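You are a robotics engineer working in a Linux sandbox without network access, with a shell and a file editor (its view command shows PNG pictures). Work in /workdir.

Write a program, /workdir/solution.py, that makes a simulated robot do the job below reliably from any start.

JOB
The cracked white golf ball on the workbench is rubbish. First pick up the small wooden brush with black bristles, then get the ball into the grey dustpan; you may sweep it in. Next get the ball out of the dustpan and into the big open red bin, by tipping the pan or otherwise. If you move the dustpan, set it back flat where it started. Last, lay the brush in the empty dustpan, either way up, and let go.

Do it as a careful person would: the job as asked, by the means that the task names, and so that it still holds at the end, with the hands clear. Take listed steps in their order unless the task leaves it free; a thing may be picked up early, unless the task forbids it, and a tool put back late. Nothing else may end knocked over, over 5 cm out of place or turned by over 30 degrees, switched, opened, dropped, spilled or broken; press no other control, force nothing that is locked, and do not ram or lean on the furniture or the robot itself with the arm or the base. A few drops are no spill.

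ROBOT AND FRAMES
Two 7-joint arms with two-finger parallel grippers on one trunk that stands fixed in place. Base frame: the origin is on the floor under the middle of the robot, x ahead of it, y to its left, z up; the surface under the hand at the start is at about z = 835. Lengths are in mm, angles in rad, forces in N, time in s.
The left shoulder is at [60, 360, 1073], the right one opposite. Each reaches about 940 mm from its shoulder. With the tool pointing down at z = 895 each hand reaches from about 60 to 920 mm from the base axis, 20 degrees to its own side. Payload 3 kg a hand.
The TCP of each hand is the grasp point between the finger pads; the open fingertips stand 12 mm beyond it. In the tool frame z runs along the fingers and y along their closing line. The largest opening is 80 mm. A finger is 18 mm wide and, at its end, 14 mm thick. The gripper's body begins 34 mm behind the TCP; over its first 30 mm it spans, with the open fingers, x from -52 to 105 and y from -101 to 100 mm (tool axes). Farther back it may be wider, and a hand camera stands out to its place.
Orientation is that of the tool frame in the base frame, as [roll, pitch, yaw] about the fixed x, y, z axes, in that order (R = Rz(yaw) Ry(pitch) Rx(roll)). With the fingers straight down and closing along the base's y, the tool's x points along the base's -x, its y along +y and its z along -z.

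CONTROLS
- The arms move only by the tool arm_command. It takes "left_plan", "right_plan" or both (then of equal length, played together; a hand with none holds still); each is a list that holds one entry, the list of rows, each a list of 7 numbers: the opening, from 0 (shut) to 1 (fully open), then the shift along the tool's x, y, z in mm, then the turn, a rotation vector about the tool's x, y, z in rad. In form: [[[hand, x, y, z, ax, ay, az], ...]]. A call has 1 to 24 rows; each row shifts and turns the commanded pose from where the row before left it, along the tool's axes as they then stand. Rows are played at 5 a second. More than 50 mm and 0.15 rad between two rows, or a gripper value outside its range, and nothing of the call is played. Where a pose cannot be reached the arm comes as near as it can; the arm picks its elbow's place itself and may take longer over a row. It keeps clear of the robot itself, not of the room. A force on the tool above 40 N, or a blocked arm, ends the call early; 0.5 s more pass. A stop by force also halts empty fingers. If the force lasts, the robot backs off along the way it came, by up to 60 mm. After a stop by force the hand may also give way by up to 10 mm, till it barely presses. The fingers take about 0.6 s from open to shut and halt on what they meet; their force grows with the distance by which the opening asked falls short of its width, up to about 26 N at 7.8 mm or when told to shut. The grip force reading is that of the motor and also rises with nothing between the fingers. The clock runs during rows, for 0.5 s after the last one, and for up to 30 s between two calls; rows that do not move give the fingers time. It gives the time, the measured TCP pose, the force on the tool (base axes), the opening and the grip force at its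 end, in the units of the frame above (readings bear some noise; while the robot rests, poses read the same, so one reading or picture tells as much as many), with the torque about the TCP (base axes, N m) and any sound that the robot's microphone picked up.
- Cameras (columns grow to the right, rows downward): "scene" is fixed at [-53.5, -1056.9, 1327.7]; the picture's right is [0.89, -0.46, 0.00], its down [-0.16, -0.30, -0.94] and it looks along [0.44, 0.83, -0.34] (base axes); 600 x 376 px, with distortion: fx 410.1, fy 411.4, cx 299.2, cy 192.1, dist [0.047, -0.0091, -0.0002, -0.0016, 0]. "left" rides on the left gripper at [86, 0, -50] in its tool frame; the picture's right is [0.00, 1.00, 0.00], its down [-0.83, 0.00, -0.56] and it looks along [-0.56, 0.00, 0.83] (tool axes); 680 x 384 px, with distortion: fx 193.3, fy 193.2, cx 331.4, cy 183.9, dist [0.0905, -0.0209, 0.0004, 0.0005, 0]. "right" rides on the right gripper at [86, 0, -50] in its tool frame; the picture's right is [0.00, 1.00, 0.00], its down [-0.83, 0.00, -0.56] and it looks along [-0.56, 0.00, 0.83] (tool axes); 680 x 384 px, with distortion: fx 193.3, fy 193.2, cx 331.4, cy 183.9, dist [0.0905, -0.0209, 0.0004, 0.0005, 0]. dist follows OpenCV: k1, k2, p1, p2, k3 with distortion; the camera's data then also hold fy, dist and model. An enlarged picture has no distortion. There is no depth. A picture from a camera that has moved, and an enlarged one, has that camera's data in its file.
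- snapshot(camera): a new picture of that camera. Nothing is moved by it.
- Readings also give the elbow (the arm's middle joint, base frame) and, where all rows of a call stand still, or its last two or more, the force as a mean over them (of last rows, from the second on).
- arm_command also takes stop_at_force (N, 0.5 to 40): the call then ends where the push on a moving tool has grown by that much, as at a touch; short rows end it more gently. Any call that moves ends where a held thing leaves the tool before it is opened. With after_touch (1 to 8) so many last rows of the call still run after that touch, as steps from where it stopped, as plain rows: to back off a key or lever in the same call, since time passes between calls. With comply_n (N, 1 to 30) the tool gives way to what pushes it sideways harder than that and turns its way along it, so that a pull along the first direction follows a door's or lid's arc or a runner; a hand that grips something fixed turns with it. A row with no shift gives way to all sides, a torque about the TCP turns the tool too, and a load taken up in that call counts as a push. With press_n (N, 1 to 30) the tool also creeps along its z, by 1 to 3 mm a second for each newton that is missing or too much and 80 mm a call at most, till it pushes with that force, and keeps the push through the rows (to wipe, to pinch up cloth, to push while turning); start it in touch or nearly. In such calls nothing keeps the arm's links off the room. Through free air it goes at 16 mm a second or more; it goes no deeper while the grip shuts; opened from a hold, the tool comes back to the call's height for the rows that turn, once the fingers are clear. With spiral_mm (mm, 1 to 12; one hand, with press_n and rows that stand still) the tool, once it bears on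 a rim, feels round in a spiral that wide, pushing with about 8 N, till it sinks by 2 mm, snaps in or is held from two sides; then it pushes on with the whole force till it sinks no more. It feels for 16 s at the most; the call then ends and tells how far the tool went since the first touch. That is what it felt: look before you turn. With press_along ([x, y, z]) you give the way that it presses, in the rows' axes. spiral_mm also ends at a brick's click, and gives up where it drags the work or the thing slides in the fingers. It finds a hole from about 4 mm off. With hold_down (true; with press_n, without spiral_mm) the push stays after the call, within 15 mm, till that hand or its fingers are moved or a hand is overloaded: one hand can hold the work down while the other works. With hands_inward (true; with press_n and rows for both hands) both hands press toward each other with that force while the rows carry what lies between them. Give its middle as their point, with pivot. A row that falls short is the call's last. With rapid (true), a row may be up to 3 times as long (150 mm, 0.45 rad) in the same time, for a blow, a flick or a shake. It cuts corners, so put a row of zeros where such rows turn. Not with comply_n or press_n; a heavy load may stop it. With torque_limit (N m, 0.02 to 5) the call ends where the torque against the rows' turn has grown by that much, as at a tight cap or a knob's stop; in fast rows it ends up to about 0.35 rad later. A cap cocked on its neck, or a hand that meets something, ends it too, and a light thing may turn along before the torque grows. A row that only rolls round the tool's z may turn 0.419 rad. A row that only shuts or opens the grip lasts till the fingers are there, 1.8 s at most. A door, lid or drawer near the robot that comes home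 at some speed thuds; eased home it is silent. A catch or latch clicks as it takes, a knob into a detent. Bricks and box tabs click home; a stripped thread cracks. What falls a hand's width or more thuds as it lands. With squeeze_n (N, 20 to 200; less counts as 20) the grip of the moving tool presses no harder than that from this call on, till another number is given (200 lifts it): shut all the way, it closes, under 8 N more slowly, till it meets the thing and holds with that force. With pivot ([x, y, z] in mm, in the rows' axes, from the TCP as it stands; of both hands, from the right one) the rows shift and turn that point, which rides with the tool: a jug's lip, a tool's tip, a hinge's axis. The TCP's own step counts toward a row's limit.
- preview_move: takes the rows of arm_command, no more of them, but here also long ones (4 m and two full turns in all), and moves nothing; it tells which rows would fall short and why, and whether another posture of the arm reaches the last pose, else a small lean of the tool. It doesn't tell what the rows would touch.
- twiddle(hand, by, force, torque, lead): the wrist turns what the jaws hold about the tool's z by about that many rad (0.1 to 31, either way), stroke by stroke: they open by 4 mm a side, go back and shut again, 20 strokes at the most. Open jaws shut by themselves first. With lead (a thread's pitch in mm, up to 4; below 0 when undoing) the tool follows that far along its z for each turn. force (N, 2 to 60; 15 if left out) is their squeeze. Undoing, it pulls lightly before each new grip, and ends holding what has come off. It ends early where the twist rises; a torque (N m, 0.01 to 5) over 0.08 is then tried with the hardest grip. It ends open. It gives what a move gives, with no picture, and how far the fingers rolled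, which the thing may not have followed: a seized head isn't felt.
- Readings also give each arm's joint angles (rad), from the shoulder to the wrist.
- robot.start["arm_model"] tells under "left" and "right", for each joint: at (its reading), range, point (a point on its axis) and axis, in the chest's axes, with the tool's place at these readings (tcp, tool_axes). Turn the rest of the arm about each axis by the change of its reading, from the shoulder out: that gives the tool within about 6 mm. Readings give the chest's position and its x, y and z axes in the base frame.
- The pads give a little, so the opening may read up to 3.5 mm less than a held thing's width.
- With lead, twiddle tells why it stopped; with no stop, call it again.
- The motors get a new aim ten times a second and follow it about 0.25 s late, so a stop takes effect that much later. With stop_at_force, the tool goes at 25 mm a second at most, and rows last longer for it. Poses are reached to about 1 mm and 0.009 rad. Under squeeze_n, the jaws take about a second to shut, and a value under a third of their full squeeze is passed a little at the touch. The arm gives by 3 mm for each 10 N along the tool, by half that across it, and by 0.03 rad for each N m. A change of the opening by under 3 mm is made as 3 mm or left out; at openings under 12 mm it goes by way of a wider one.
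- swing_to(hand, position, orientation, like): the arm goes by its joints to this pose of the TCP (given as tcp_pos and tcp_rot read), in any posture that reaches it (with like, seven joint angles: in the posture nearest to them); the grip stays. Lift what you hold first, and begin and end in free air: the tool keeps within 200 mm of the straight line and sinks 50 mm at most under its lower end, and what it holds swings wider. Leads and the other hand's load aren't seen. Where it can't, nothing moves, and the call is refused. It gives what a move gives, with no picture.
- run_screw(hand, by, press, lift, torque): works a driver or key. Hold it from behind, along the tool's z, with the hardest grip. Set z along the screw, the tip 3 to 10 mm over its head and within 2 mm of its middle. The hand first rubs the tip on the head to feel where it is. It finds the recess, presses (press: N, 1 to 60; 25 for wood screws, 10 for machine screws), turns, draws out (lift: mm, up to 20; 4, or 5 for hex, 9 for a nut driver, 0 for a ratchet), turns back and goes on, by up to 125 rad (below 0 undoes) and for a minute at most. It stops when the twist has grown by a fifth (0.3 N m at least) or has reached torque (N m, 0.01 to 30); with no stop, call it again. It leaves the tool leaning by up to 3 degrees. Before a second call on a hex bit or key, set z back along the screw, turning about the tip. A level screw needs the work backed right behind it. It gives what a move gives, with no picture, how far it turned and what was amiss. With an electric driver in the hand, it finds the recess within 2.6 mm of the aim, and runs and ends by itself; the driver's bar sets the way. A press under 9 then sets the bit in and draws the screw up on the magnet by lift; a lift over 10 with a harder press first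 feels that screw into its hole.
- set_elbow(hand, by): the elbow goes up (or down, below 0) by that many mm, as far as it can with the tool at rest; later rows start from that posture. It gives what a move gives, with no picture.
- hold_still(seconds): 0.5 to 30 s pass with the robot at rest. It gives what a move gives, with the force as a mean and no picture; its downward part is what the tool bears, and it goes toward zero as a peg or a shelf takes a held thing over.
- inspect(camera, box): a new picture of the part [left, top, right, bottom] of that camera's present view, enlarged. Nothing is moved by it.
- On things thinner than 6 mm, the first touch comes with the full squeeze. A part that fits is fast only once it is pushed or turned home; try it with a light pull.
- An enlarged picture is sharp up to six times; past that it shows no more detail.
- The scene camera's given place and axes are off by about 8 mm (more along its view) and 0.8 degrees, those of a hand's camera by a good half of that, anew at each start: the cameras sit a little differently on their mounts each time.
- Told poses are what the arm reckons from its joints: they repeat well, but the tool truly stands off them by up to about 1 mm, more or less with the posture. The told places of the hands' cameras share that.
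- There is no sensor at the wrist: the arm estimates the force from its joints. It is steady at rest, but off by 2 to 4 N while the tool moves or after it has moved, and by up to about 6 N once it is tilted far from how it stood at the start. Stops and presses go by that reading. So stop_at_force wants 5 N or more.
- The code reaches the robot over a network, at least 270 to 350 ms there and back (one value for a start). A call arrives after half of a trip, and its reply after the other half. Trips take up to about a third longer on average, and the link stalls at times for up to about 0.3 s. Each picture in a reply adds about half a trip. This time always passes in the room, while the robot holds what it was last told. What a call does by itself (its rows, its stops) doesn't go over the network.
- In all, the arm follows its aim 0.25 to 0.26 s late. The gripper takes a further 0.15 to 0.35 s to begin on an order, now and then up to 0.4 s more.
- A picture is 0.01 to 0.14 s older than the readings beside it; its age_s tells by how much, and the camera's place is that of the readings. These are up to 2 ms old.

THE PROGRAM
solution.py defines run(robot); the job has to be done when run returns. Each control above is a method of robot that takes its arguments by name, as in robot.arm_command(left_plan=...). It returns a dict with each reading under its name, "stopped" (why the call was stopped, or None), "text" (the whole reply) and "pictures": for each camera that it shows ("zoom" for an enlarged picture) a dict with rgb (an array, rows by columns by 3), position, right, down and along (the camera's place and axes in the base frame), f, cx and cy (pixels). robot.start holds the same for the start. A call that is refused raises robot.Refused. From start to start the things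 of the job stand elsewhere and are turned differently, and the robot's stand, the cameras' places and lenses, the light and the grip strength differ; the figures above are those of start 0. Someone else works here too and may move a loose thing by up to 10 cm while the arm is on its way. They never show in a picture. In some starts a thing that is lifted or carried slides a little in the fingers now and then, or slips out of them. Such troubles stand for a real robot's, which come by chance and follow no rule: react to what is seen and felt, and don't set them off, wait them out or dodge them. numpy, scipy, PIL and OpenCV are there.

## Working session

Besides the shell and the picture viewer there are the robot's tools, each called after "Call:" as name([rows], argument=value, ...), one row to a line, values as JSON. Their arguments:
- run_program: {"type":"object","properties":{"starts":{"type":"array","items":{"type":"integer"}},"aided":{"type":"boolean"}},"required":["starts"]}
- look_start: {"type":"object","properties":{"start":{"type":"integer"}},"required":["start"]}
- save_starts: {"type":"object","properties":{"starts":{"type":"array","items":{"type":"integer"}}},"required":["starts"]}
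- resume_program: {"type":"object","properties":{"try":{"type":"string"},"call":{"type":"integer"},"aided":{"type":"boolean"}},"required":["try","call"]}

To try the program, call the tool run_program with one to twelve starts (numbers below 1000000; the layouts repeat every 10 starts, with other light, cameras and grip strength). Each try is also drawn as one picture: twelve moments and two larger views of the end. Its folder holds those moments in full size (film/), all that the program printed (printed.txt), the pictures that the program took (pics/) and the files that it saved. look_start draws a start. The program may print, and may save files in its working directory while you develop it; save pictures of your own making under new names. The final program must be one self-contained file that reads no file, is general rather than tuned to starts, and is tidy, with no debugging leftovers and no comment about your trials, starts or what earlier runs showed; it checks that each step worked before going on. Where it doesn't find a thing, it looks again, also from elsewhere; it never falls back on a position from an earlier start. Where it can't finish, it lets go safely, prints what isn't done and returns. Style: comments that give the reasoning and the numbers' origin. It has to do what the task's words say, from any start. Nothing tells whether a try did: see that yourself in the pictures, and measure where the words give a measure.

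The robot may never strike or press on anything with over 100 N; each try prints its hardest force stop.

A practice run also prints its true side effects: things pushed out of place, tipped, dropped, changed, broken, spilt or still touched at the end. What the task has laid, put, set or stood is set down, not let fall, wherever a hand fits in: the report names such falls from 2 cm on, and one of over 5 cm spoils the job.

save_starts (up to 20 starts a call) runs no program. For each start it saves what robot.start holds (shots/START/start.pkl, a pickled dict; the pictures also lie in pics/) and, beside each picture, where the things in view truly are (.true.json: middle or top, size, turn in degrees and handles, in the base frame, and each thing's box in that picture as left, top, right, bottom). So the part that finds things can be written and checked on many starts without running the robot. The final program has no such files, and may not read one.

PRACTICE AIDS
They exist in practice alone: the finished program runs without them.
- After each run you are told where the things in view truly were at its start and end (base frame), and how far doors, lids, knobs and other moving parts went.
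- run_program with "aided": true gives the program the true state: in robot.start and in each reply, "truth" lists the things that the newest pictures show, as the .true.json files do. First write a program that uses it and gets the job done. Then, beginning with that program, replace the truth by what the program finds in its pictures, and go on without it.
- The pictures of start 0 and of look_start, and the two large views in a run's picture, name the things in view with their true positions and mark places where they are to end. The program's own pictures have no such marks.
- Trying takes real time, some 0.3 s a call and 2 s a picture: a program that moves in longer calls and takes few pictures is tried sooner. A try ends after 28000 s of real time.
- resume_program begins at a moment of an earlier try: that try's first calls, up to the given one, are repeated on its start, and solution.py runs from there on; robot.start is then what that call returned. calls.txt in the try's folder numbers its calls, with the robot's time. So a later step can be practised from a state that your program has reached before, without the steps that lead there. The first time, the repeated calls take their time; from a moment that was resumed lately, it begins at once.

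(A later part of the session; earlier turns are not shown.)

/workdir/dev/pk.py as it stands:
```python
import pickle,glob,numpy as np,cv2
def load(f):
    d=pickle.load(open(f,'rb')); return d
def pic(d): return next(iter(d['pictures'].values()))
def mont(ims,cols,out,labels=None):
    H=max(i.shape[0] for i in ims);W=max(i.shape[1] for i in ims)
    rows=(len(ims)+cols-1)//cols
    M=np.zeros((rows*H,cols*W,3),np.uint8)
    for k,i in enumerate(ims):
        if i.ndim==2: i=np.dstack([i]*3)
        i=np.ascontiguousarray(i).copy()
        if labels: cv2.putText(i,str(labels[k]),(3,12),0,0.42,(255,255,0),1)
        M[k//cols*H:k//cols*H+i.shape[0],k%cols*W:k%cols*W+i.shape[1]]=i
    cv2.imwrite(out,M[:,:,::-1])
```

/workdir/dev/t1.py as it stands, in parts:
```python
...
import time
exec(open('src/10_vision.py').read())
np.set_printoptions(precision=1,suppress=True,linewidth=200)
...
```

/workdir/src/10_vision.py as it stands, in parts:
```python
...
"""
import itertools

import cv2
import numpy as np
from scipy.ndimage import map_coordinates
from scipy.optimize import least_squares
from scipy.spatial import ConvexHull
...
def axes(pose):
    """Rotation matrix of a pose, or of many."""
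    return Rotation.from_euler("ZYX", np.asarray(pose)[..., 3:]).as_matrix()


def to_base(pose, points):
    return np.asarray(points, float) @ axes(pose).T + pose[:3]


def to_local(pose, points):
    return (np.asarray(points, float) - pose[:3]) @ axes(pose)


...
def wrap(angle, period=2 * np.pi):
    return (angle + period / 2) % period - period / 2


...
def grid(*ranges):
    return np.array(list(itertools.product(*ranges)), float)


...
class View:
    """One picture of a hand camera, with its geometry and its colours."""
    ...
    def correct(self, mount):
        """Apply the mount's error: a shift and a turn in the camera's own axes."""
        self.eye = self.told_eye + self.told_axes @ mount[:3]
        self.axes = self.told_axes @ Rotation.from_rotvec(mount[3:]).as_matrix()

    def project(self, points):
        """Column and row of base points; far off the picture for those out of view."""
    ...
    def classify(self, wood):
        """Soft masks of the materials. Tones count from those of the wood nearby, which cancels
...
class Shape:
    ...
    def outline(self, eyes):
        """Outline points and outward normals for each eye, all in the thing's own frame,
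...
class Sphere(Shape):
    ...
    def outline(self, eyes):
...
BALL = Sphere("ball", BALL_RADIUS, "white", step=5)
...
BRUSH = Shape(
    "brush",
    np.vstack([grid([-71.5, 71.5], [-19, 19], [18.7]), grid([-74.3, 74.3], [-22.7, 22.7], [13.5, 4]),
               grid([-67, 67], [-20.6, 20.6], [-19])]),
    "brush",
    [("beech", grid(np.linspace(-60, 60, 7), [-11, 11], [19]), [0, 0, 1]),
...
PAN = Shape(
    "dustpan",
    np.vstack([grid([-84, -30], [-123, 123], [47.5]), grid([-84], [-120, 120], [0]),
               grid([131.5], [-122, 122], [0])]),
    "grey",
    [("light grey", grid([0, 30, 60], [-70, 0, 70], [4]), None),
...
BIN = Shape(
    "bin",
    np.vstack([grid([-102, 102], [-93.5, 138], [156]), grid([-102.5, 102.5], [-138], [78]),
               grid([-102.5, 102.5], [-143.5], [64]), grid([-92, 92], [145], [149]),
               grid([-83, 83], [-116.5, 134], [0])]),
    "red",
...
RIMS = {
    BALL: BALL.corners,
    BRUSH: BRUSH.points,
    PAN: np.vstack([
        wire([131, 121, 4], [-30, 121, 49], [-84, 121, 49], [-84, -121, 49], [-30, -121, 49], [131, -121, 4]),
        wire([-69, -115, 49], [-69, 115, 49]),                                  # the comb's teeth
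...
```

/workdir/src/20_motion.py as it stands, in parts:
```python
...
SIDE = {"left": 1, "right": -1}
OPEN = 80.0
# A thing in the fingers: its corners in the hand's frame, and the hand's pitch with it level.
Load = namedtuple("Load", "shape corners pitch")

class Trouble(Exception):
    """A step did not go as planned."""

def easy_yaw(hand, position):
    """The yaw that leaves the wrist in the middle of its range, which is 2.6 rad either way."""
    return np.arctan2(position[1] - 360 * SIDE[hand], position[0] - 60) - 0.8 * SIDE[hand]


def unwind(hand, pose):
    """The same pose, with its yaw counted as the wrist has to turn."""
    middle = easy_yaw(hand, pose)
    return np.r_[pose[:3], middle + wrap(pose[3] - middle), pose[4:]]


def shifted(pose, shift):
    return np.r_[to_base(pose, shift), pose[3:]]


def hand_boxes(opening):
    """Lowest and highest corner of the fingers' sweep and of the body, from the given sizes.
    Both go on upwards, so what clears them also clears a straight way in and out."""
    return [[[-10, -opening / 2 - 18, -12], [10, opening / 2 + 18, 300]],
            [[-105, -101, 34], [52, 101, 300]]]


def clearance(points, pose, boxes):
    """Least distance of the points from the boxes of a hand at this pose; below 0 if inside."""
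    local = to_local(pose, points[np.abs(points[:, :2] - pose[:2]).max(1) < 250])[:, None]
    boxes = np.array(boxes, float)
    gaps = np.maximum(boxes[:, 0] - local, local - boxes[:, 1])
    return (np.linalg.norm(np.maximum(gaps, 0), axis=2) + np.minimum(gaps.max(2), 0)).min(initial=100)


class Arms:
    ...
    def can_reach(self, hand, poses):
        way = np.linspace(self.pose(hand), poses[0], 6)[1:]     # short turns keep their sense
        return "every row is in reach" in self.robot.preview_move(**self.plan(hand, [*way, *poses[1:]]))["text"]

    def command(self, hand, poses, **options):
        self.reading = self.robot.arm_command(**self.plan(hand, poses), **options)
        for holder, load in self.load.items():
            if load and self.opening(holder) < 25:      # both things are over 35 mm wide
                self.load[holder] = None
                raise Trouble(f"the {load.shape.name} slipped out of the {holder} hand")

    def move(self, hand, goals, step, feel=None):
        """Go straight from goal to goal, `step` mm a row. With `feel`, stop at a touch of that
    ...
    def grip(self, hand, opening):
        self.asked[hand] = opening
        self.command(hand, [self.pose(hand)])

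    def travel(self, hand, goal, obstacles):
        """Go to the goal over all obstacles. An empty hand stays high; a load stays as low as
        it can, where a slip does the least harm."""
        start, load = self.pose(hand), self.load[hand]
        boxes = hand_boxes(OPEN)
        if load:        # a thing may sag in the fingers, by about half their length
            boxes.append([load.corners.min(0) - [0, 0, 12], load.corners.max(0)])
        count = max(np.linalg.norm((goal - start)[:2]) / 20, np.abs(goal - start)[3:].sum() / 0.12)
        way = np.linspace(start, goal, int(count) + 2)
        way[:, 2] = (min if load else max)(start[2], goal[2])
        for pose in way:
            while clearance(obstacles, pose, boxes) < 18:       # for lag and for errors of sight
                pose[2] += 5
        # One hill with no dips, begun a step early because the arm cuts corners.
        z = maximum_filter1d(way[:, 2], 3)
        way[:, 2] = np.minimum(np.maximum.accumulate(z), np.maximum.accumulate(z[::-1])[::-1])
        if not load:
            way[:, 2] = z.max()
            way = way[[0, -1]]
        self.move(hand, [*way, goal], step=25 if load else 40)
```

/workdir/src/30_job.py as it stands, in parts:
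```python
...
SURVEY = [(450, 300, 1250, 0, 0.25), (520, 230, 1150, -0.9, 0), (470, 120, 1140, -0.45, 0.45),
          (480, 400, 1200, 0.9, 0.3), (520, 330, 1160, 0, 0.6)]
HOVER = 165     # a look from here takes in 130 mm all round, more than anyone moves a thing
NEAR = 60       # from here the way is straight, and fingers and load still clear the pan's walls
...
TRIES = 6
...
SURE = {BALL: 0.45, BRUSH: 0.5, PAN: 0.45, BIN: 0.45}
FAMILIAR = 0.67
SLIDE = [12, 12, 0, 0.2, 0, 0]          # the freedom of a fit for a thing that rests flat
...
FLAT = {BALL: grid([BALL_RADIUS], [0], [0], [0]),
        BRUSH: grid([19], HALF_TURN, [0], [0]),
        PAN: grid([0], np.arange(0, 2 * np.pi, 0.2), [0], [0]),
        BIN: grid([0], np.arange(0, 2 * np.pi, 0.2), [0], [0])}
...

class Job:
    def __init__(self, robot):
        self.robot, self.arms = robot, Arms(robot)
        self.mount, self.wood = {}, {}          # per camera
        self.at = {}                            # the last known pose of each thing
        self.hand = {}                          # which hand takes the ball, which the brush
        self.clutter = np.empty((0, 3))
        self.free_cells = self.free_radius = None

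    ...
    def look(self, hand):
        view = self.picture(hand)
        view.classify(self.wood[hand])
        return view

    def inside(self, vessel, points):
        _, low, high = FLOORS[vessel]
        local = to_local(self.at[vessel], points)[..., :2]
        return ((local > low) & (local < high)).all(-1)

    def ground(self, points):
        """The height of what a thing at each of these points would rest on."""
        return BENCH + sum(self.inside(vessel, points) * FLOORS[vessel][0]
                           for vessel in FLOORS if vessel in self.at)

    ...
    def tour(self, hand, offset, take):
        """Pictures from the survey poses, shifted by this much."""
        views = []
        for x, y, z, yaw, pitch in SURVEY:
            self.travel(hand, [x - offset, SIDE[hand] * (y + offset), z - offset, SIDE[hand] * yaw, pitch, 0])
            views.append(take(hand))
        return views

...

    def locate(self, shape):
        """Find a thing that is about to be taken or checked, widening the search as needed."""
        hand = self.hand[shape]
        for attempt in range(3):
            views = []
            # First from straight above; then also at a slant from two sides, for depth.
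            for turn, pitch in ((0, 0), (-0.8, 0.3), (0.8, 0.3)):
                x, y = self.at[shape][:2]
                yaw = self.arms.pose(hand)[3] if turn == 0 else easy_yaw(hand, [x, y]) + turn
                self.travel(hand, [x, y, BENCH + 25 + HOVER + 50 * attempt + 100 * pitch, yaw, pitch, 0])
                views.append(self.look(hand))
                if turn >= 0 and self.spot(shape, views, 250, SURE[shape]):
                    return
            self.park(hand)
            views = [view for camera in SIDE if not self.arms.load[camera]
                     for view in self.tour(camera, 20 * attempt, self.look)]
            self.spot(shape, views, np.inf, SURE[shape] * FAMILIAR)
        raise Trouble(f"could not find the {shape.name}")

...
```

```bash
cd /workdir; python - <<'EOF'
s=open('src/10_vision.py').read()
s=s.replace("import itertools\n","import itertools\nfrom collections import namedtuple\n") if 'namedtuple' not in s else s
s=s.replace("from scipy.ndimage import map_coordinates\n","from scipy.ndimage import (binary_opening, distance_transform_edt, label, map_coordinates,\n                           maximum_filter1d)\n")
open('src/10_vision.py','w').write(s)

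s=open('src/20_motion.py').read()
s=s.replace('''def easy_yaw(''','''class Slip(Trouble):
    def __init__(self, shape, hand, pose):
        super().__init__(f"the {shape.name} slipped out of the {hand} hand")
        self.shape, self.pose = shape, pose


def easy_yaw(''',1)
s=s.replace('''raise Trouble(f"the {load.shape.name} slipped out of the {holder} hand")''','raise Slip(load.shape, holder, self.pose(holder))')
s=s.replace('''def hand_boxes(''','''def raised(pose, height):
    return pose + [0, 0, height, 0, 0, 0]


def hand_boxes(''',1)
a=s.index('    def travel(')
s=s[:a]+'''    def clear_of(self, hand, pose, obstacles):
        """The pose, raised until hand and load clear the obstacles."""
        boxes, load = hand_boxes(OPEN), self.load[hand]
        if load:        # a thing may sag in the fingers, by about half the pads' length
            boxes.append([load.corners.min(0) - [0, 0, 12], load.corners.max(0)])
        while clearance(obstacles, pose, boxes) < 18:       # for lag and for errors of sight
            pose = raised(pose, 5)
        return pose

    def travel(self, hand, goal, obstacles):
        """Go to the goal over all obstacles. An empty hand stays high; a load stays as low as
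        it can, where a slip does the least harm."""
        start, load = self.pose(hand), self.load[hand]
        count = max(np.linalg.norm((goal - start)[:2]) / 20, np.abs(goal - start)[3:].sum() / 0.12)
        way = np.linspace(start, goal, int(count) + 2)
        way[:, 2] = (min if load else max)(start[2], goal[2])
        z = np.array([self.clear_of(hand, pose, obstacles)[2] for pose in way])
        if load:        # one hill with no dips, begun a step early because the arm cuts corners
            z = maximum_filter1d(z, 3)
            way[:, 2] = np.minimum(np.maximum.accumulate(z), np.maximum.accumulate(z[::-1])[::-1])
        else:
            self.asked[hand] = OPEN
            way[:, 2] = z.max()
            way = way[[0, -1]]
        self.move(hand, [*way, goal], step=25 if load else 40)
'''
open('src/20_motion.py','w').write(s)

s=open('src/30_job.py').read()
s=s.replace("HOVER = 165     # a look from here takes in 130 mm all round, more than anyone moves a thing","HOVER = 145     # a look from this far over a thing takes in 130 mm all round it")
a=s.index('    def locate(')
s=s[:a]+'''    def locate(self, shape, hand):
        """Find a thing that is about to be used or checked, widening the search as needed."""
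        for attempt in range(3):
            x, y, z = self.at[shape][:3]
            z += shape.corners[:, 2].max() + HOVER + 50 * attempt
            easy = easy_yaw(hand, [x, y])
            present = easy + np.clip(wrap(self.arms.pose(hand)[3] - easy), -2, 2)
            # First from straight above; then also at a slant from two sides, which gives depth.
            views = []
            for stances in ([(z, present, 0)], [(z + 30, easy - 0.8, 0.3), (z + 30, easy + 0.8, 0.3)]):
                for stance in stances:
                    self.travel(hand, self.arms.clear_of(hand, np.r_[x, y, stance, 0], self.obstacles()))
                    views.append(self.look(hand))
                if self.spot(shape, views, 250, SURE[shape]):
                    return
            self.make_room(hand)
            views = [view for camera in SIDE if not self.arms.load[camera]
                     for view in self.tour(camera, 20 * attempt, self.look)]
            if views:
                self.spot(shape, views, np.inf, SURE[shape] * FAMILIAR)
        raise Trouble(f"could not find the {shape.name}")

    def note_below(self, shape, pose):
        """A thing that has left the hand at this pose is first sought right under it."""
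        height = self.ground(pose[:3]) + FLAT[shape][0, 0]
        self.at[shape] = np.r_[pose[:2], height, pose[3] * (shape is BRUSH), 0, 0]

    # ------------------------------------------------------------ moving

    def lying(self):
        held = [load.shape for load in self.arms.load.values() if load]
        return [shape for shape in self.at if shape not in held]

    def obstacles(self, but=None):
        return np.vstack([self.clutter, *(to_base(self.at[shape], RIMS[shape])
                                          for shape in self.lying() if shape is not but)])

    def travel(self, hand, goal):
        self.arms.travel(hand, unwind(hand, np.array(goal, float)), self.obstacles())

    def park(self, hand):
        x, y, z, yaw, pitch = SURVEY[0]
        self.travel(hand, [x, SIDE[hand] * y, z, yaw, pitch, 0])

    def resting(self, hand, x, y, yaw):
        """The hand's pose at which its load would rest level on the ground at this place."""
        load = self.arms.load[hand]
        pose = np.array([x, y, 0, yaw, load.pitch, 0])
        return raised(pose, self.ground(pose[:3]) - to_base(pose, load.corners)[:, 2].min())

    def free_place(self, hand, beyond=-np.inf):
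        """A resting pose on open bench nearby, at least this far out on the hand's own side."""
        pose = self.arms.pose(hand)
        cost = (0.1 * np.linalg.norm(self.free_cells[:, :2] - pose[:2], axis=1)
                - np.minimum(self.free_radius, 110)         # half the brush, and room to tumble
                + 2 * np.maximum(beyond - SIDE[hand] * self.free_cells[:, 1], 0))
        x, y, _ = self.free_cells[cost.argmin()]
        easy = easy_yaw(hand, [x, y])
        return self.resting(hand, x, y, np.clip(pose[3], easy - 2, easy + 2))

    def make_room(self, hand):
        """Get a hand out of the other's way; with a load it waits low over open bench."""
        if not self.arms.load[hand]:
            self.park(hand)
            return
        # Each hand reaches up to 146 mm sideways from its TCP.
        beyond = 330 + max(SIDE[hand] * self.at[shape][1] for shape in self.lying() if shape is not BIN)
        self.travel(hand, self.arms.clear_of(hand, raised(self.free_place(hand, beyond), 45), self.obstacles()))

    def choose(self, hand, options, obstacles):
        """Of (pose, opening, cost), the one in reach that best weighs room against cost."""
        ranked, present = [], self.arms.pose(hand)[3]
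        for pose, opening, cost in options:
            pose, boxes = unwind(hand, pose), hand_boxes(opening)
            lowest = min(to_base(pose, grid(*zip(*box)))[:, 2].min() for box in boxes)
            # Room past 15 mm gains nothing; over the ground, whose height is known, 5 mm will do.
            room = min(clearance(obstacles, pose, boxes), lowest - self.ground(pose[:3]) + 10, 15)
            strain = abs(pose[3] - easy_yaw(hand, pose))
            if strain < 2.2 and room > -3:      # the boxes are a little larger than the hand
                ranked.append((cost - room + 0.6 * strain + 0.3 * abs(pose[3] - present), pose, opening))
        for _, pose, opening in sorted(ranked, key=lambda option: option[0])[:12]:
            if self.arms.can_reach(hand, [shifted(pose, [0, 0, NEAR]), pose]):
                return pose, opening
        raise Trouble(f"the {hand} hand has no room to get there")

    # ------------------------------------------------------------ handling

    def plan_grasp(self, shape):
        """The hand's pose and opening for taking the thing where it was last seen."""
        pose = self.at[shape]
        long_axis, upward = axes(pose)[:, 0], axes(pose)[2, 2]
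        if shape is BALL:
            middle, turns = pose[:3] + [0, 0, 1], [(yaw, 0) for yaw in np.arange(0, 2 * np.pi, np.pi / 12)]
        else:           # across the wooden back, whose middle is 10 mm off the brush's
            middle = pose[:3] + [0, 0, 10 * upward]
            turns = [(np.arctan2(y, x), -np.arcsin(z)) for x, y, z in (long_axis, -long_axis)]
        options = [(shifted(np.r_[middle, yaw, slope + lean, 0], [0, 0, higher]), opening,
                    10 * abs(lean) + 0.5 * higher + 0.1 * (OPEN - opening))
                   for yaw, slope in turns for lean in (0, -0.2, 0.2, 0.4, 0.6)
                   for higher in (0, 4, 8) for opening in (OPEN, 62)]
        return self.choose(self.hand[shape], options, self.obstacles(but=shape))

    def pick(self, shape):
        """Take up a thing that has just been located."""
        hand, before = self.hand[shape], None
        # Someone may be moving it just now: go down only when two close looks agree.
        for _ in range(10):
            grasp, opening = self.plan_grasp(shape)
            near = shifted(grasp, [0, 0, NEAR])
            self.travel(hand, near)
            if not self.spot(shape, [self.look(hand)], 130, SURE[shape] * FAMILIAR):
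                raise Trouble(f"lost sight of the {shape.name}")
            if before is not None and apart(shape, before, self.at[shape]) < 4:
                break
            before = self.at[shape]
        else:
            raise Trouble(f"the {shape.name} does not lie still")
        if opening < OPEN:
            self.arms.grip(hand, opening)
        if not self.arms.move(hand, [grasp], step=10, feel=10):
            self.arms.grip(hand, 0)
            narrowest, widest = WIDTHS[shape]
            if narrowest < self.arms.opening(hand) < widest:
                corners = to_local(grasp, to_base(self.at[shape], shape.corners))
                slope = -np.arcsin(axes(self.at[shape])[2, 0]) * np.cos(grasp[3] - self.at[shape][3])
                self.arms.load[hand] = Load(shape, corners, 0 if shape is BALL else grasp[4] - slope)
            else:
                self.arms.grip(hand, opening)
        self.arms.move(hand, [near], step=10)
        if not self.arms.load[hand]:
            raise Trouble(f"the fingers missed the {shape.name}")

    def set_down(self, hand, goal, opening):
        """Lower the load from above until it touches, let go and rise. If it is stopped on
        the way it stays in the hand, and False is given."""
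        above, shape = self.arms.pose(hand), self.arms.load[hand].shape
        # The last part goes slowly, and begins high enough for a load that has sagged.
        if not self.arms.move(hand, [raised(goal, 22)], step=10, feel=10):
            self.arms.move(hand, [raised(goal, -8)], step=2, feel=6)
        down = self.arms.pose(hand)[2] < goal[2] + 30
        if down:
            self.arms.load[hand] = None
            self.note_below(shape, goal)
            self.arms.grip(hand, opening)
        self.arms.move(hand, [above], step=15)
        return down

    def put(self, shape, vessel):
        """Set the held thing down on the vessel's floor."""
        hand = self.hand[shape]
        for _ in range(3):
            pose = self.at[vessel]
            # The brush fits across the pan; for the ball the hand may stand any way.
            turns = np.arange(8) * np.pi / 4 if shape is BALL else [-np.pi / 2, np.pi / 2]
            options = [(self.resting(hand, *to_base(pose, spot)[:2], pose[3] + turn), OPEN, 0)
                       for spot in SPOTS[vessel] for turn in turns]
            goal, opening = self.choose(hand, options, self.obstacles())
            self.travel(hand, raised(goal, vessel.corners[:, 2].max() + 25))
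            # One close view is less exact than the survey; it only tells if the vessel has moved.
            seen, quality = refine(vessel, [self.look(hand)], pose, SLIDE)
            unmoved = quality > SURE[vessel] * FAMILIAR and apart(vessel, pose, seen) < 12
            if unmoved and self.set_down(hand, goal, opening):
                return
            self.locate(vessel, hand)
        raise Trouble(f"could not set the {shape.name} down in the {vessel.name}")

    def lies_in(self, shape, vessel):
        pose = self.at[shape]
        if shape is BALL:
            return self.inside(vessel, pose[:3])
        corners = to_base(pose, shape.corners)
        return self.inside(vessel, corners).all() and np.ptp(corners[:, 2]) < 55     # flat, any way up

    # ------------------------------------------------------------ the steps

    def take_brush(self):
        hand = self.hand[BRUSH]
        if not self.arms.load[hand]:
            self.make_room(self.hand[BALL])
            self.locate(BRUSH, hand)
            self.pick(BRUSH)
        self.make_room(hand)

    def deliver(self, shape, vessel):
        """Bring a thing into a vessel, from the hand or from wherever it lies, and see it there."""
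        hand, other = self.hand[shape], self.hand[BRUSH if shape is BALL else BALL]
        self.make_room(other)
        if not self.arms.load[hand]:
            self.locate(shape, hand)
            # The ball may get there in any way; a brush that fell in has yet to be laid there.
            if shape is BALL and self.lies_in(shape, vessel):
                return
            self.pick(shape)
        self.put(shape, vessel)
        self.locate(shape, hand)
        if not self.lies_in(shape, vessel):
            raise Trouble(f"the {shape.name} does not lie in the {vessel.name}")

    def ball_to_pan(self):
        if not any(self.arms.load.values()):    # the brush comes first, also after a slip
            self.take_brush()
        self.deliver(BALL, PAN)

    def persist(self, step):
        """Try a step until it works. Each try begins by looking at how things now stand."""
        for _ in range(TRIES):
            try:
                step()
                return True
            except (Trouble, self.robot.Refused) as trouble:
                print(f"Trouble: {trouble}")
                if isinstance(trouble, Slip):
                    self.note_below(trouble.shape, trouble.pose)
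        return False

    def withdraw(self, hand):
        """Set down what the hand still holds on open bench, and raise it clear."""
        if self.arms.load[hand]:
            goal = self.free_place(hand)
            self.travel(hand, raised(goal, NEAR))
            if not self.set_down(hand, goal, OPEN):
                raise Trouble("found no free place to let go")
        self.park(hand)


def run(robot):
    job = Job(robot)
    steps = [("find the things", job.survey),
             ("pick up the brush", job.take_brush),
             ("get the ball into the dustpan", job.ball_to_pan),
             ("get the ball into the bin", lambda: job.deliver(BALL, BIN)),
             ("lay the brush in the dustpan", lambda: job.deliver(BRUSH, PAN))]
    while steps and job.persist(steps[0][1]):
        steps.pop(0)
    for hand in SIDE:
        job.persist(lambda: job.withdraw(hand))
    print("Not done: " + "; ".join(name for name, _ in steps) if steps else "The job is done.")
'''
s=s.replace('''class Job:''','''# What the opening may read with the thing well held: the pads give by up to 3.5 mm, and the
# brush is 46 mm wide, or 38 mm on its side.
WIDTHS = {BALL: (38, 45), BRUSH: (32, 50)}
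# Where things are set down. In the pan, midway between comb and ridge; the hand fits in the
# bin only with its body in the middle, which puts the TCP 26.5 mm to one side.
SPOTS = {PAN: [[12, 0, 0]], BIN: [[-26.5, 6, 0], [26.5, 6, 0]]}


def apart(shape, a, b):
    """About how far the thing's ends lie apart in these two poses."""
    turn = wrap(a[3] - b[3], np.pi if shape is BRUSH else 2 * np.pi)
    return np.linalg.norm(a[:3] - b[:3]) + abs(turn) * shape.corners[:, 0].max()


class Job:''',1)
open('src/30_job.py','w').write(s)
EOF
cat > dev/tail.py <<'EOF'


# ================= development harness (not part of the final file)
import pickle as _pk, time as _tm
np.set_printoptions(precision=1, suppress=True, linewidth=200)
_log = open("dev.log", "w")
_S = {"truth": {}, "n": 0, "t": 0, "job": None}
def _say(*a):
    print(f"[{_S['t']:6.1f}]", *a, file=_log, flush=True)
def _truth(r):
    for t in r.get("truth") or []:
        a = np.radians(t.get("yaw", 0))
        if t["name"] == "dustpan":
            c = np.array(t["top"][:2]) if "top" in t else np.array(t["centre"][:2]) + 38 * np.array([np.cos(a), np.sin(a)])
            _S["truth"]["dustpan"] = np.array([*c, 835, a, 0, 0])
        for k, n in (("ball", "cracked golf ball"), ("brush", "shoe brush"), ("bin", "red bin")):
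            if t["name"] == n:
                _S["truth"][k] = np.array([*t["centre"][:2], 835 if k == "bin" else t["centre"][2], a, t.get("tilt", 0), 0])
class _Spy:
    def __init__(s, r): s.r = r; s.start = r.start; s.Refused = r.Refused
    def preview_move(s, **k):
        r = s.r.preview_move(**k)
        if "every row" not in r["text"]: _say("  preview", r["text"][:150])
        return r
    def arm_command(s, **k):
        r = s.r.arm_command(**k); _S["t"] = r["time_s"]
        h = "left" if "left_plan" in k else "right"
        _say("  cmd", h, len(k[h + "_plan"][0]), k.get("stop_at_force", ""), np.array(r[h + "_tcp_pos"]), "op", r["left_opening"], r["right_opening"], "F", np.array(r[h + "_ft_force"]), (r["stopped"] or "")[:70])
        return r
    def snapshot(s, camera):
        r = s.r.snapshot(camera=camera); _truth(r); _S["pic"] = r["pictures"][camera]; return r
_picture = Job.picture
def _pic(self, hand, margin=5):
    v = _picture(self, hand, margin); v.n = _S["n"]; _S["n"] += 1
    if SAVE: _pk.dump(dict(pic=_S["pic"], hand=hand, usable=v.usable, pose=self.arms.pose(hand), T=dict(_S["truth"]), mount=self.mount.get(hand), wood=self.wood.get(hand), at={k.name: p for k, p in self.at.items()}, load=bool(self.arms.load[hand])), open(f"v{v.n:03d}.pkl", "wb"))
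    return v
Job.picture = _pic
def _rep(kind, shape, views, p, q, t0):
    T = _S["truth"].get(shape.name); e = ""
    if p is not None and T is not None:
        e = f"err {(p - T)[:3]} {np.degrees(wrap(p[3] - T[3], np.pi)) * (shape is not BALL):.1f} tilt {T[4]}"
    _say(kind, shape.name, f"v{views[0].n}-{views[-1].n}", None if p is None else np.r_[p[:3], np.degrees(p[3:])], f"q={q:.2f}", e, f"{_tm.process_time() - t0:.1f}s")
_find, _refine = find, refine
def find(shape, views, *a, **k):
    t0 = _tm.process_time(); _S["in"] = True; p, q = _find(shape, views, *a, **k); _S["in"] = False; _rep("FIND", shape, views, p, q, t0); return p, q
def refine(shape, views, *a):
    t0 = _tm.process_time(); p, q = _refine(shape, views, *a)
    if not _S.get("in"): _rep("REFINE", shape, views, p, q, t0)
    return p, q
_choose = Job.choose
def _ch(self, hand, options, obstacles):
    p, o = _choose(self, hand, options, obstacles); _say("CHOOSE", hand, np.r_[p[:3], np.degrees(p[3:])], o, "room %.1f" % clearance(obstacles, p, hand_boxes(o))); return p, o
Job.choose = _ch
_map = Job.map_bench
def _mp(self, views):
    _map(self, views); _pk.dump((self.clutter, self.free_cells, self.free_radius, {k.name: p for k, p in self.at.items()}, self.mount, self.wood), open("map.pkl", "wb")); _say("MOUNT", {h: m[:3] for h, m in self.mount.items()})
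Job.map_bench = _mp
_print = print
def print(*a, **k):
    if "file" not in k: _print(f"[{_S['t']:6.1f}] PRINT", *a, file=_log, flush=True)
    _print(*a, **k)
_run = run
SAVE = True
def run(robot):
    _run(_Spy(robot))
EOF
cat > build.sh <<'EOF'
#!/bin/bash
# build.sh [extra dev files...]
cd /workdir; cat src/10_vision.py src/20_motion.py src/30_job.py "$@" > solution.py; python -c "import ast;ast.parse(open('solution.py').read())" && wc -l solution.py
EOF
chmod +x build.sh; ./build.sh dev/tail.py; python -m pyflakes solution.py 2>&1 | head
```

```text
1048 solution.py
python3.13: No module named pyflakes
```

Call:
run_program(starts=[0], aided=true)

```text
start 0: the program ran to its end; ended at 206 s after 96 calls; force stops 0; side effects: none; picture: runs/007_start0/film.png
truly, at the start (base frame, mm): shoe brush middle [365.0, -611.0, 854.0], turned -61.0 degrees; cracked golf ball middle [558.0, 28.0, 856.0], turned -101.0 degrees; dustpan top [500.0, -180.0, 840.0], turned 0.0 degrees; red bin middle [405.0, 377.0, 913.0], turned 2.0 degrees; tester lever middle [894.0, 80.0, 1089.0], turned to -0.0 degrees (shut 0.0, open 88.0)
truly, at the end (base frame, mm): shoe brush middle [512.0, -180.0, 858.0], turned 90.0 degrees; cracked golf ball middle [431.0, 384.0, 862.0], turned -144.0 degrees; dustpan top [500.0, -180.0, 840.0], turned 0.0 degrees; red bin middle [405.0, 377.0, 913.0], turned 2.0 degrees; dustpan middle [462.0, -180.0, 867.0], turned 0.0 degrees; used golf ball middle [643.0, 354.0, 860.0], turned -90.0 degrees
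truly, parts that move: tester lever turns from 0 (shut) to 88 (open) degrees: -0 at the start, -0 to -0 on the way, -0 at the end; ball washer lid turns from 0 (shut) to 105 (open) degrees: -0 at the start, -0 to -0 on the way, -0 at the end; ball washer crank turns from 0 (shut) to 360 (open) degrees: -0 at the start, -0 to -0 on the way, -0 at the end; bench scale tare button slides from 0 (shut) to 2 (open) mm: -0 at the start, -0 to -0 on the way, -0 at the end; top right drawer slides from 0 (shut) to 400 (open) mm: 0 at the start, 0 to 0 on the way, 0 at the end; dryer dial turns from 0 (shut) to 180 (open) degrees: 0 at the start, 0 to 0 on the way, 0 at the end; top left drawer slides from 0 (shut) to 400 (open) mm: 0 at the start, 0 to 0 on the way, 0 at the end; second left drawer slides from 0 (shut) to 400 (open) mm: 0 at the start, 0 to 0 on the way, 0 at the end
The job is done.
```

```bash
cd /workdir; ls runs/007_start0 | tr '\n' ' '; cut -c1-170 runs/007_start0/dev.log | awk 'NR>22'
```

```text
calls.txt dev.log film film.png map.pkl pics printed.txt solution.py v000.pkl v001.pkl v002.pkl v003.pkl v004.pkl v005.pkl v006.pkl v007.pkl v008.pkl v009.pkl v010.pkl v011.pkl v012.pkl v013.pkl v014.pkl v015.pkl v016.pkl v017.pkl v018.pkl v019.pkl v020.pkl v021.pkl v022.pkl v023.pkl v024.pkl v025.pkl v026.pkl [  73.0] FIND brush v10-12 [ 364.6 -609.5  854.   119.     0.     0. ] q=0.78 err [-0.4  1.5  0. ] -0.0 tilt 0.0 0.7s
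[  73.0] CHOOSE right [ 364.6 -609.5  864.   -61.     0.     0. ] 80.0 room 100.0
[  79.8]   cmd right 22  [ 363.8 -610.3  924.1] op 80.0 80.0 F [0.4 1.  0.4] 
[  79.8] FIND brush v13-13 [ 365.5 -610.3  854.   119.     0.     0. ] q=0.84 err [0.5 0.7 0. ] 0.0 tilt 0.0 0.1s
[  79.8] CHOOSE right [ 365.5 -610.3  864.   -61.     0.     0. ] 80.0 room 100.0
[  81.9]   cmd right 2  [ 365.5 -610.3  924.1] op 80.0 80.0 F [-0.1  1.3  0.2] 
[  81.9] FIND brush v14-14 [ 365.3 -610.2  854.   119.     0.     0. ] q=0.83 err [0.3 0.8 0. ] 0.0 tilt 0.0 0.1s
[  85.7]   cmd right 7 10 [ 365.4 -609.9  863.7] op 80.0 80.0 F [-0.3  3.3 -0.9] 
[  87.8]   cmd right 1  [ 365.3 -610.   863.8] op 80.0 46.1 F [-0.2  3.  -0.7] 
[  90.0]   cmd right 7  [ 365.5 -610.5  923.3] op 80.0 46.1 F [ 1.1  2.5 -1.1] 
[  91.6]   cmd right 4  [ 410.6 -609.2  909.2] op 80.0 46.1 F [-0.2  2.  -1.2] 
[  92.8]   cmd right 2  [ 409.9 -610.4  909.1] op 80.0 46.1 F [-0.3  1.9 -2.1] 
[  96.4]   cmd left 14  [ 557.3   27.5 1023.6] op 80.0 46.1 F [-0.8  1.5  1.2] 
[  96.4] FIND ball v15-15 [557.6  27.5 856.4  -0.    0.    0. ] q=0.85 err [-0.4 -0.5  0.4] -0.0 tilt 0.0 0.1s
[  96.4] CHOOSE left [557.6  27.5 857.4  45.    0.    0. ] 80.0 room 13.9
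[ 101.4]   cmd left 10  [556.3  28.  917.6] op 80.0 46.1 F [ 0.1  1.7 -1.1] 
[ 101.4] FIND ball v16-16 [557.   27.9 856.4 -19.7   0.    0. ] q=0.72 err [-1.  -0.1  0.4] 0.0 tilt 0.0 0.1s
[ 101.4] CHOOSE left [557.   27.9 857.4  45.    0.    0. ] 80.0 room 13.8
[ 104.0]   cmd left 2  [556.9  28.1 917.7] op 80.0 46.1 F [ 1.4  1.1 -1.4] 
[ 104.0] FIND ball v17-17 [557.   27.9 856.4 -19.7   0.    0. ] q=0.72 err [-1.  -0.1  0.4] 0.0 tilt 0.0 0.1s
[ 107.8]   cmd left 7 10 [556.8  28.3 857.6] op 80.0 46.1 F [-1.6  0.8  2.2] 
[ 110.1]   cmd left 1  [556.9  28.3 857.7] op 41.2 46.1 F [-1.6  1.   2.2] 
[ 112.1]   cmd left 6  [556.7  27.9 917.1] op 41.2 46.1 F [-0.2  0.4 -0.3] 
[ 112.1] CHOOSE left [ 511.2 -180.4  860.9 -180.     0.     0. ] 80.0 room 22.8
[ 118.2]   cmd left 24  [ 523.7 -123.   917.2] op 41.2 46.1 F [-0.1  1.9 -0.9] 
[ 121.0]   cmd left 10  [ 510.5 -180.3  932.9] op 41.2 46.1 F [ 0.   0.9 -1.6] 
[ 121.0] REFINE dustpan v18-18 [ 499.1 -181.   835.    -0.2    0.     0. ] q=0.88 err [-0.9 -1.   0. ] -0.2 tilt 0.0 0.0s
[ 124.3]   cmd left 6 10 [ 511.2 -180.3  884. ] op 41.2 46.1 F [0.2 1.6 0.6] 
[ 128.0]   cmd left 16 6 [ 511.9 -181.   862.4] op 41.2 46.1 F [-0.5  1.3  1. ] stopped in row 14 (left hand): the force on the tool changed by as muc
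[ 129.4]   cmd left 1  [ 511.9 -181.   862.3] op 80.0 46.1 F [-0.5  1.5  0.7] 
[ 131.2]   cmd left 5  [ 510.9 -180.2  932.5] op 80.0 46.1 F [-0.8  0.3 -0.1] 
[ 132.8]   cmd left 4  [ 510.3 -180.8 1027.1] op 80.0 46.1 F [-0.1  0.3  0.4] 
[ 132.8] FIND ball v19-19 [ 509.7 -181.3  859.9   -0.     0.     0. ] q=0.73 err [-1.3 -0.3 -0.1] -0.0 tilt 1.0 0.1s
[ 134.6]   cmd right 2  [ 409.8 -610.5  909.4] op 80.0 46.1 F [ 0.2  1.4 -0.7] 
[ 135.8]   cmd left 2  [ 509.9 -181.4 1026. ] op 80.0 46.1 F [-0.1  0.9 -1.1] 
[ 135.8] FIND ball v20-20 [ 509.7 -181.1  859.9   -0.     0.     0. ] q=0.74 err [-1.3 -0.1 -0.1] -0.0 tilt 1.0 0.1s
[ 135.8] CHOOSE left [ 509.7 -181.1  860.9 -180.     0.     0. ] 80.0 room 22.1
[ 138.9]   cmd left 4  [ 509.6 -181.3  920.2] op 80.0 46.1 F [-1.4  0.8  0.3] 
[ 138.9] FIND ball v21-21 [ 509.7 -181.7  859.9   -0.     0.     0. ] q=0.61 err [-1.3 -0.7 -0.1] -0.0 tilt 1.0 0.1s
[ 138.9] CHOOSE left [ 509.7 -181.7  860.9 -180.     0.     0. ] 80.0 room 21.7
[ 141.7]   cmd left 2  [ 509.9 -181.2  921.3] op 80.0 46.1 F [-0.9  1.   0.4] 
[ 141.7] FIND ball v22-22 [ 509.7 -181.4  859.9    0.     0.     0. ] q=0.62 err [-1.3 -0.4 -0.1] -0.0 tilt 1.0 0.1s
[ 145.4]   cmd left 7 10 [ 510.1 -181.5  861. ] op 80.0 46.1 F [1.3 1.4 1.3] 
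[ 147.6]   cmd left 1  [ 510.2 -181.4  861.2] op 41.2 46.1 F [1.4 1.5 1.2] 
[ 149.6]   cmd left 6  [ 509.1 -181.9  920.6] op 41.2 46.1 F [-0.2  1.3 -1.9] 
[ 149.6] CHOOSE left [431.2 383.7 862.9   2.1   0.    0. ] 80.0 room 8.2
[ 155.7]   cmd left 24  [ 451.3  247.9 1024.8] op 41.2 46.1 F [ 0.7  0.1 -1.3] 
[ 158.8]   cmd left 11  [ 430.9  383.2 1043.8] op 41.2 46.1 F [ 0.4  1.6 -0.9] 
[ 158.8] REFINE bin v23-23 [406.1 375.6 835.    3.6   0.    0. ] q=0.72 err [ 1.1 -1.4  0. ] 1.6 tilt 0.0 0.0s
[ 166.4]   cmd left 16 10 [430.3 382.9 885.9] op 41.2 46.1 F [-1.7  1.4 -1.2] 
[ 169.7]   cmd left 16 6 [431.3 383.9 866.2] op 41.2 46.1 F [-1.2  2.4  1.3] stopped in row 12 (left hand): the force on the tool changed by as muc
[ 171.1]   cmd left 1  [431.5 383.8 866.2] op 80.0 46.1 F [-0.8  2.7  0.4] 
[ 174.3]   cmd left 12  [ 430.2  382.9 1044. ] op 80.0 46.1 F [ 0.1  2.1 -0.6] 
[ 175.5]   cmd left 2  [ 431.4  384.1 1027.7] op 80.0 46.1 F [-1.5  2.2  0.5] 
[ 175.5] FIND ball v24-24 [429.9 383.6 861.9  36.6   0.    0. ] q=0.66 err [-1.1 -0.4 -0.1] 0.0 tilt 2.0 0.1s
[ 178.8]   cmd left 9  [ 449.4  299.2 1250. ] op 80.0 46.1 F [-0.3  1.4 -0.9] 
[ 178.8] CHOOSE right [ 511.2 -180.4  867.5   90.     0.     0. ] 80.0 room 8.3
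[ 184.8]   cmd right 24  [ 510.9 -179.4  908.9] op 80.0 46.1 F [0.9 1.5 0. ] 
[ 186.0]   cmd right 2  [ 511.5 -180.7  939.2] op 80.0 46.1 F [ 0.3  1.4 -0.4] 
[ 186.0] REFINE dustpan v25-25 [ 501.3 -180.4  835.     0.2    0.     0. ] q=0.73 err [ 1.3 -0.4  0. ] 0.2 tilt 0.0 0.0s
[ 189.3]   cmd right 5 10 [ 511.3 -180.8  890.3] op 80.0 46.1 F [-0.8  1.7 -0.5] 
[ 193.1]   cmd right 16 6 [ 511.8 -180.5  867.7] op 80.0 46.1 F [-0.7  2.1  2.4] stopped in row 14 (right hand): the force on the tool changed by as mu
[ 194.7]   cmd right 1  [ 511.8 -180.4  867.7] op 80.0 80.0 F [-0.3  2.7  0.6] 
[ 196.4]   cmd right 5  [ 510.9 -180.6  939.1] op 80.0 80.0 F [-0.3  1.6 -1.5] 
[ 198.1]   cmd right 4  [ 511.8 -180.4 1021. ] op 80.0 80.0 F [0.4 2.1 0.3] 
[ 198.1] FIND brush v26-26 [ 511.6 -178.9  857.5   89.7    0.     0. ] q=0.92 err [-0.4  1.1 -0.5] -0.3 tilt 0.0 0.6s
[ 200.3]   cmd left 2  [ 450.5  300.3 1249.7] op 80.0 80.0 F [ 0.6  0.8 -1.8] 
[ 205.4]   cmd right 21  [ 450.3 -300.6 1249.8] op 80.0 80.0 F [ 0.5  2.7 -0.6] 
[ 205.4] PRINT The job is done.
```

View /workdir/runs/007_start0/film.png

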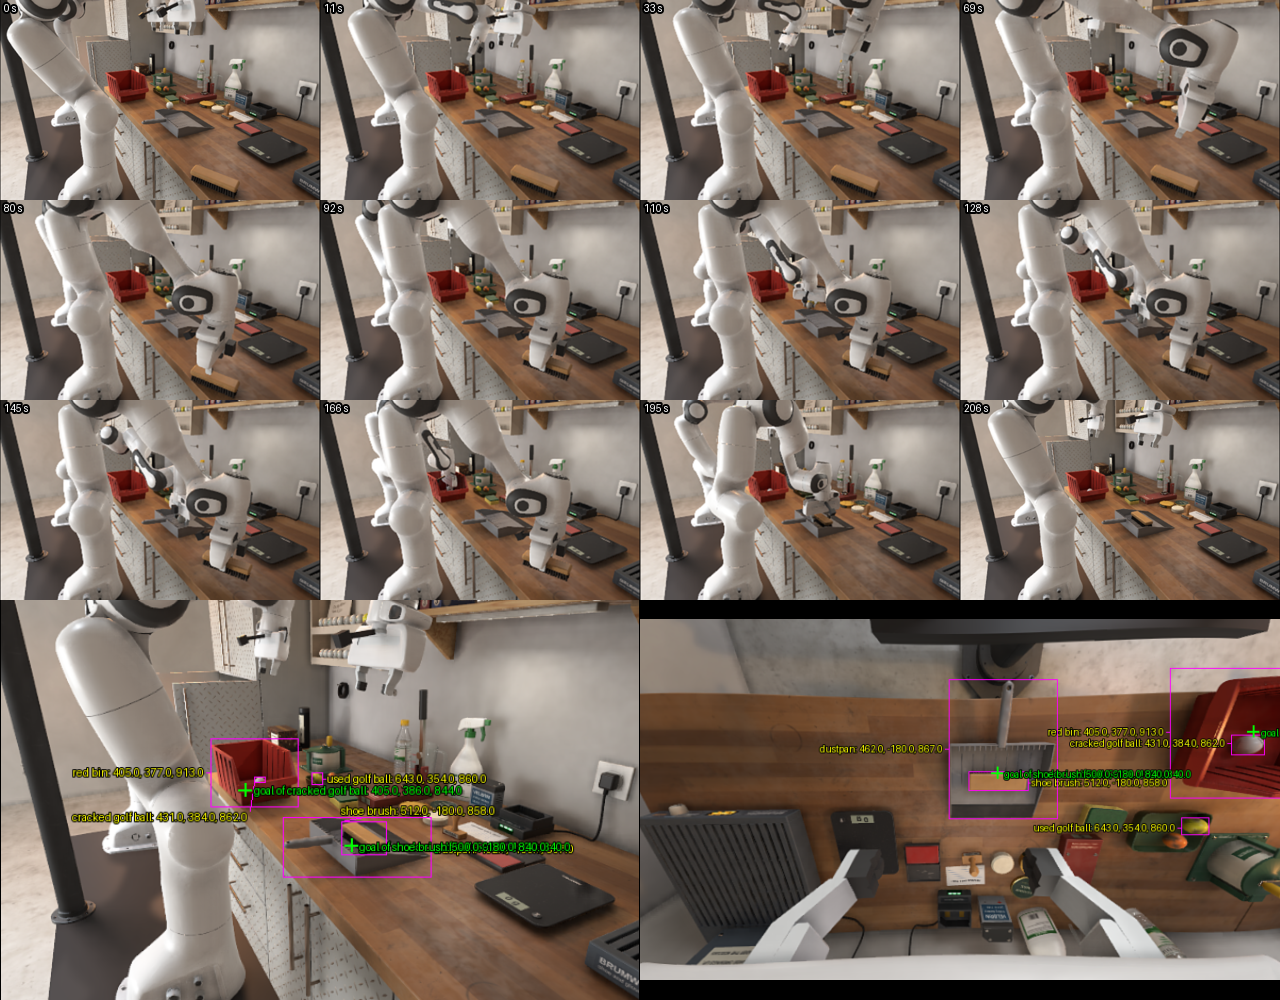

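```bash
cd /workdir; grep -v cmd runs/007_start0/dev.log | cut -c1-170 | head -12; cat > dev/lib.py <<'EOF'
import sys,pickle,glob,os,time
sys.path.insert(0,'/workdir/dev')
from pk import mont
for _f in ('10_vision','20_motion','30_job'): exec(open(f'/workdir/src/{_f}.py').read())
np.set_printoptions(precision=1,suppress=True,linewidth=200)
SH={s.name:s for s in (BALL,BRUSH,PAN,BIN)}
def lv(run,n):
    d=pickle.load(open(f'/workdir/runs/{run}/v{n:03d}.pkl','rb')); v=View(d['pic']); v.usable=d['usable'].copy()
    m=pickle.load(open(f'/workdir/runs/{run}/map.pkl','rb')); v.correct(m[4][d['hand']]); v.classify(m[5][d['hand']]); v.d=d; return v
def ov(v,items=(),img=None,scale=1):
    im=np.asarray(v.d['pic']['rgb']) if img is None else img
    if im.ndim==2: im=np.dstack([(np.clip(im,0,1)*255).astype(np.uint8)]*3)
    im=im.copy(); im[v.usable==0]//=2
    if scale!=1: im=cv2.resize(im,None,fx=scale,fy=scale,interpolation=cv2.INTER_CUBIC)
    for sh,p,c in items:
        _,l,n=sh.outline(to_local(p,v.eye)[None])
        for u in v.project(to_base(p,l)): cv2.circle(im,tuple(((u+0.5)*scale-0.5).round().astype(int).tolist()),1,c,-1)
    return im
def mapimg(run):
    cl,fc,fr,at,_,_=pickle.load(open(f'/workdir/runs/{run}/map.pkl','rb'))
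    im=np.zeros((85,190,3),np.uint8); ij=lambda p:(np.clip(((1000-p[:,0])/10).astype(int)-1,0,84),np.clip(((950-p[:,1])/10).astype(int)-1,0,189))
    i,j=ij(fc); im[i,j]=np.c_[60+fr,40+fr*0.6,0*fr].clip(0,255)
    cl=cl[np.argsort(cl[:,2])]; i,j=ij(cl); h=cl[:,2]-835; im[i,j]=np.where((h<25)[:,None],[0,0,255],np.where((h<55)[:,None],[0,255,0],np.where((h<100)[:,None],[255,255,0],[255,0,0])))
    for k,p in at.items(): i,j=ij(to_base(p,RIMS[SH[k]])); im[i,j]=255
    return cv2.resize(im,None,fx=3.5,fy=3.5,interpolation=cv2.INTER_NEAREST)
EOF
cat > /tmp/a.py <<'EOF'
import sys; sys.path.insert(0,'/workdir/dev')
from lib import *
v=lv('007_start0',10); T=v.d['T']
print(refine(BRUSH,[v],T['brush'],SLIDE))
mont([ov(v,[(BRUSH,T['brush'],(0,255,0))]),ov(v,img=v.colours['brush']),mapimg('007_start0')],2,'/workdir/v/a.png')
EOF
python /tmp/a.py
```

```text
[  36.7] FIND bin v0-9 [404.9 376.7 835.    2.1   0.    0. ] q=0.83 err [-0.1 -0.3  0. ] 0.1 tilt 0.0 5.5s
[  36.7] FIND dustpan v0-9 [ 499.2 -180.4  835.     0.     0.     0. ] q=0.92 err [-0.8 -0.4  0. ] 0.0 tilt 0.0 6.4s
[  36.7] FIND brush v0-9 [ 365.  -610.8  854.   118.8    0.     0. ] q=0.74 err [0.  0.2 0. ] -0.2 tilt 0.0 7.5s
[  36.7] FIND ball v0-9 [556.8  27.8 856.4  24.1   0.    0. ] q=0.78 err [-1.2 -0.2  0.4] -0.0 tilt 0.0 1.1s
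[  36.7] MOUNT {'left': array([ 7.1, -0.5, -7.4]), 'right': array([-0.9,  1.8, -5.6])}
[  65.5] FIND brush v10-10 [ 365.6 -609.2  854.   119.6    0.     0. ] q=0.49 err [0.6 1.8 0. ] 0.6 tilt 0.0 0.3s
[  73.0] FIND brush v10-12 [ 364.6 -609.5  854.   119.     0.     0. ] q=0.78 err [-0.4  1.5  0. ] -0.0 tilt 0.0 0.7s
[  73.0] CHOOSE right [ 364.6 -609.5  864.   -61.     0.     0. ] 80.0 room 100.0
[  79.8] FIND brush v13-13 [ 365.5 -610.3  854.   119.     0.     0. ] q=0.84 err [0.5 0.7 0. ] 0.0 tilt 0.0 0.1s
[  79.8] CHOOSE right [ 365.5 -610.3  864.   -61.     0.     0. ] 80.0 room 100.0
[  81.9] FIND brush v14-14 [ 365.3 -610.2  854.   119.     0.     0. ] q=0.83 err [0.3 0.8 0. ] 0.0 tilt 0.0 0.1s
[  96.4] FIND ball v15-15 [557.6  27.5 856.4  -0.    0.    0. ] q=0.85 err [-0.4 -0.5  0.4] -0.0 tilt 0.0 0.1s
(array([ 365.6, -609.2,  854. ,   -1.1,    0. ,    0. ]), np.float64(0.49004356922460246))
```

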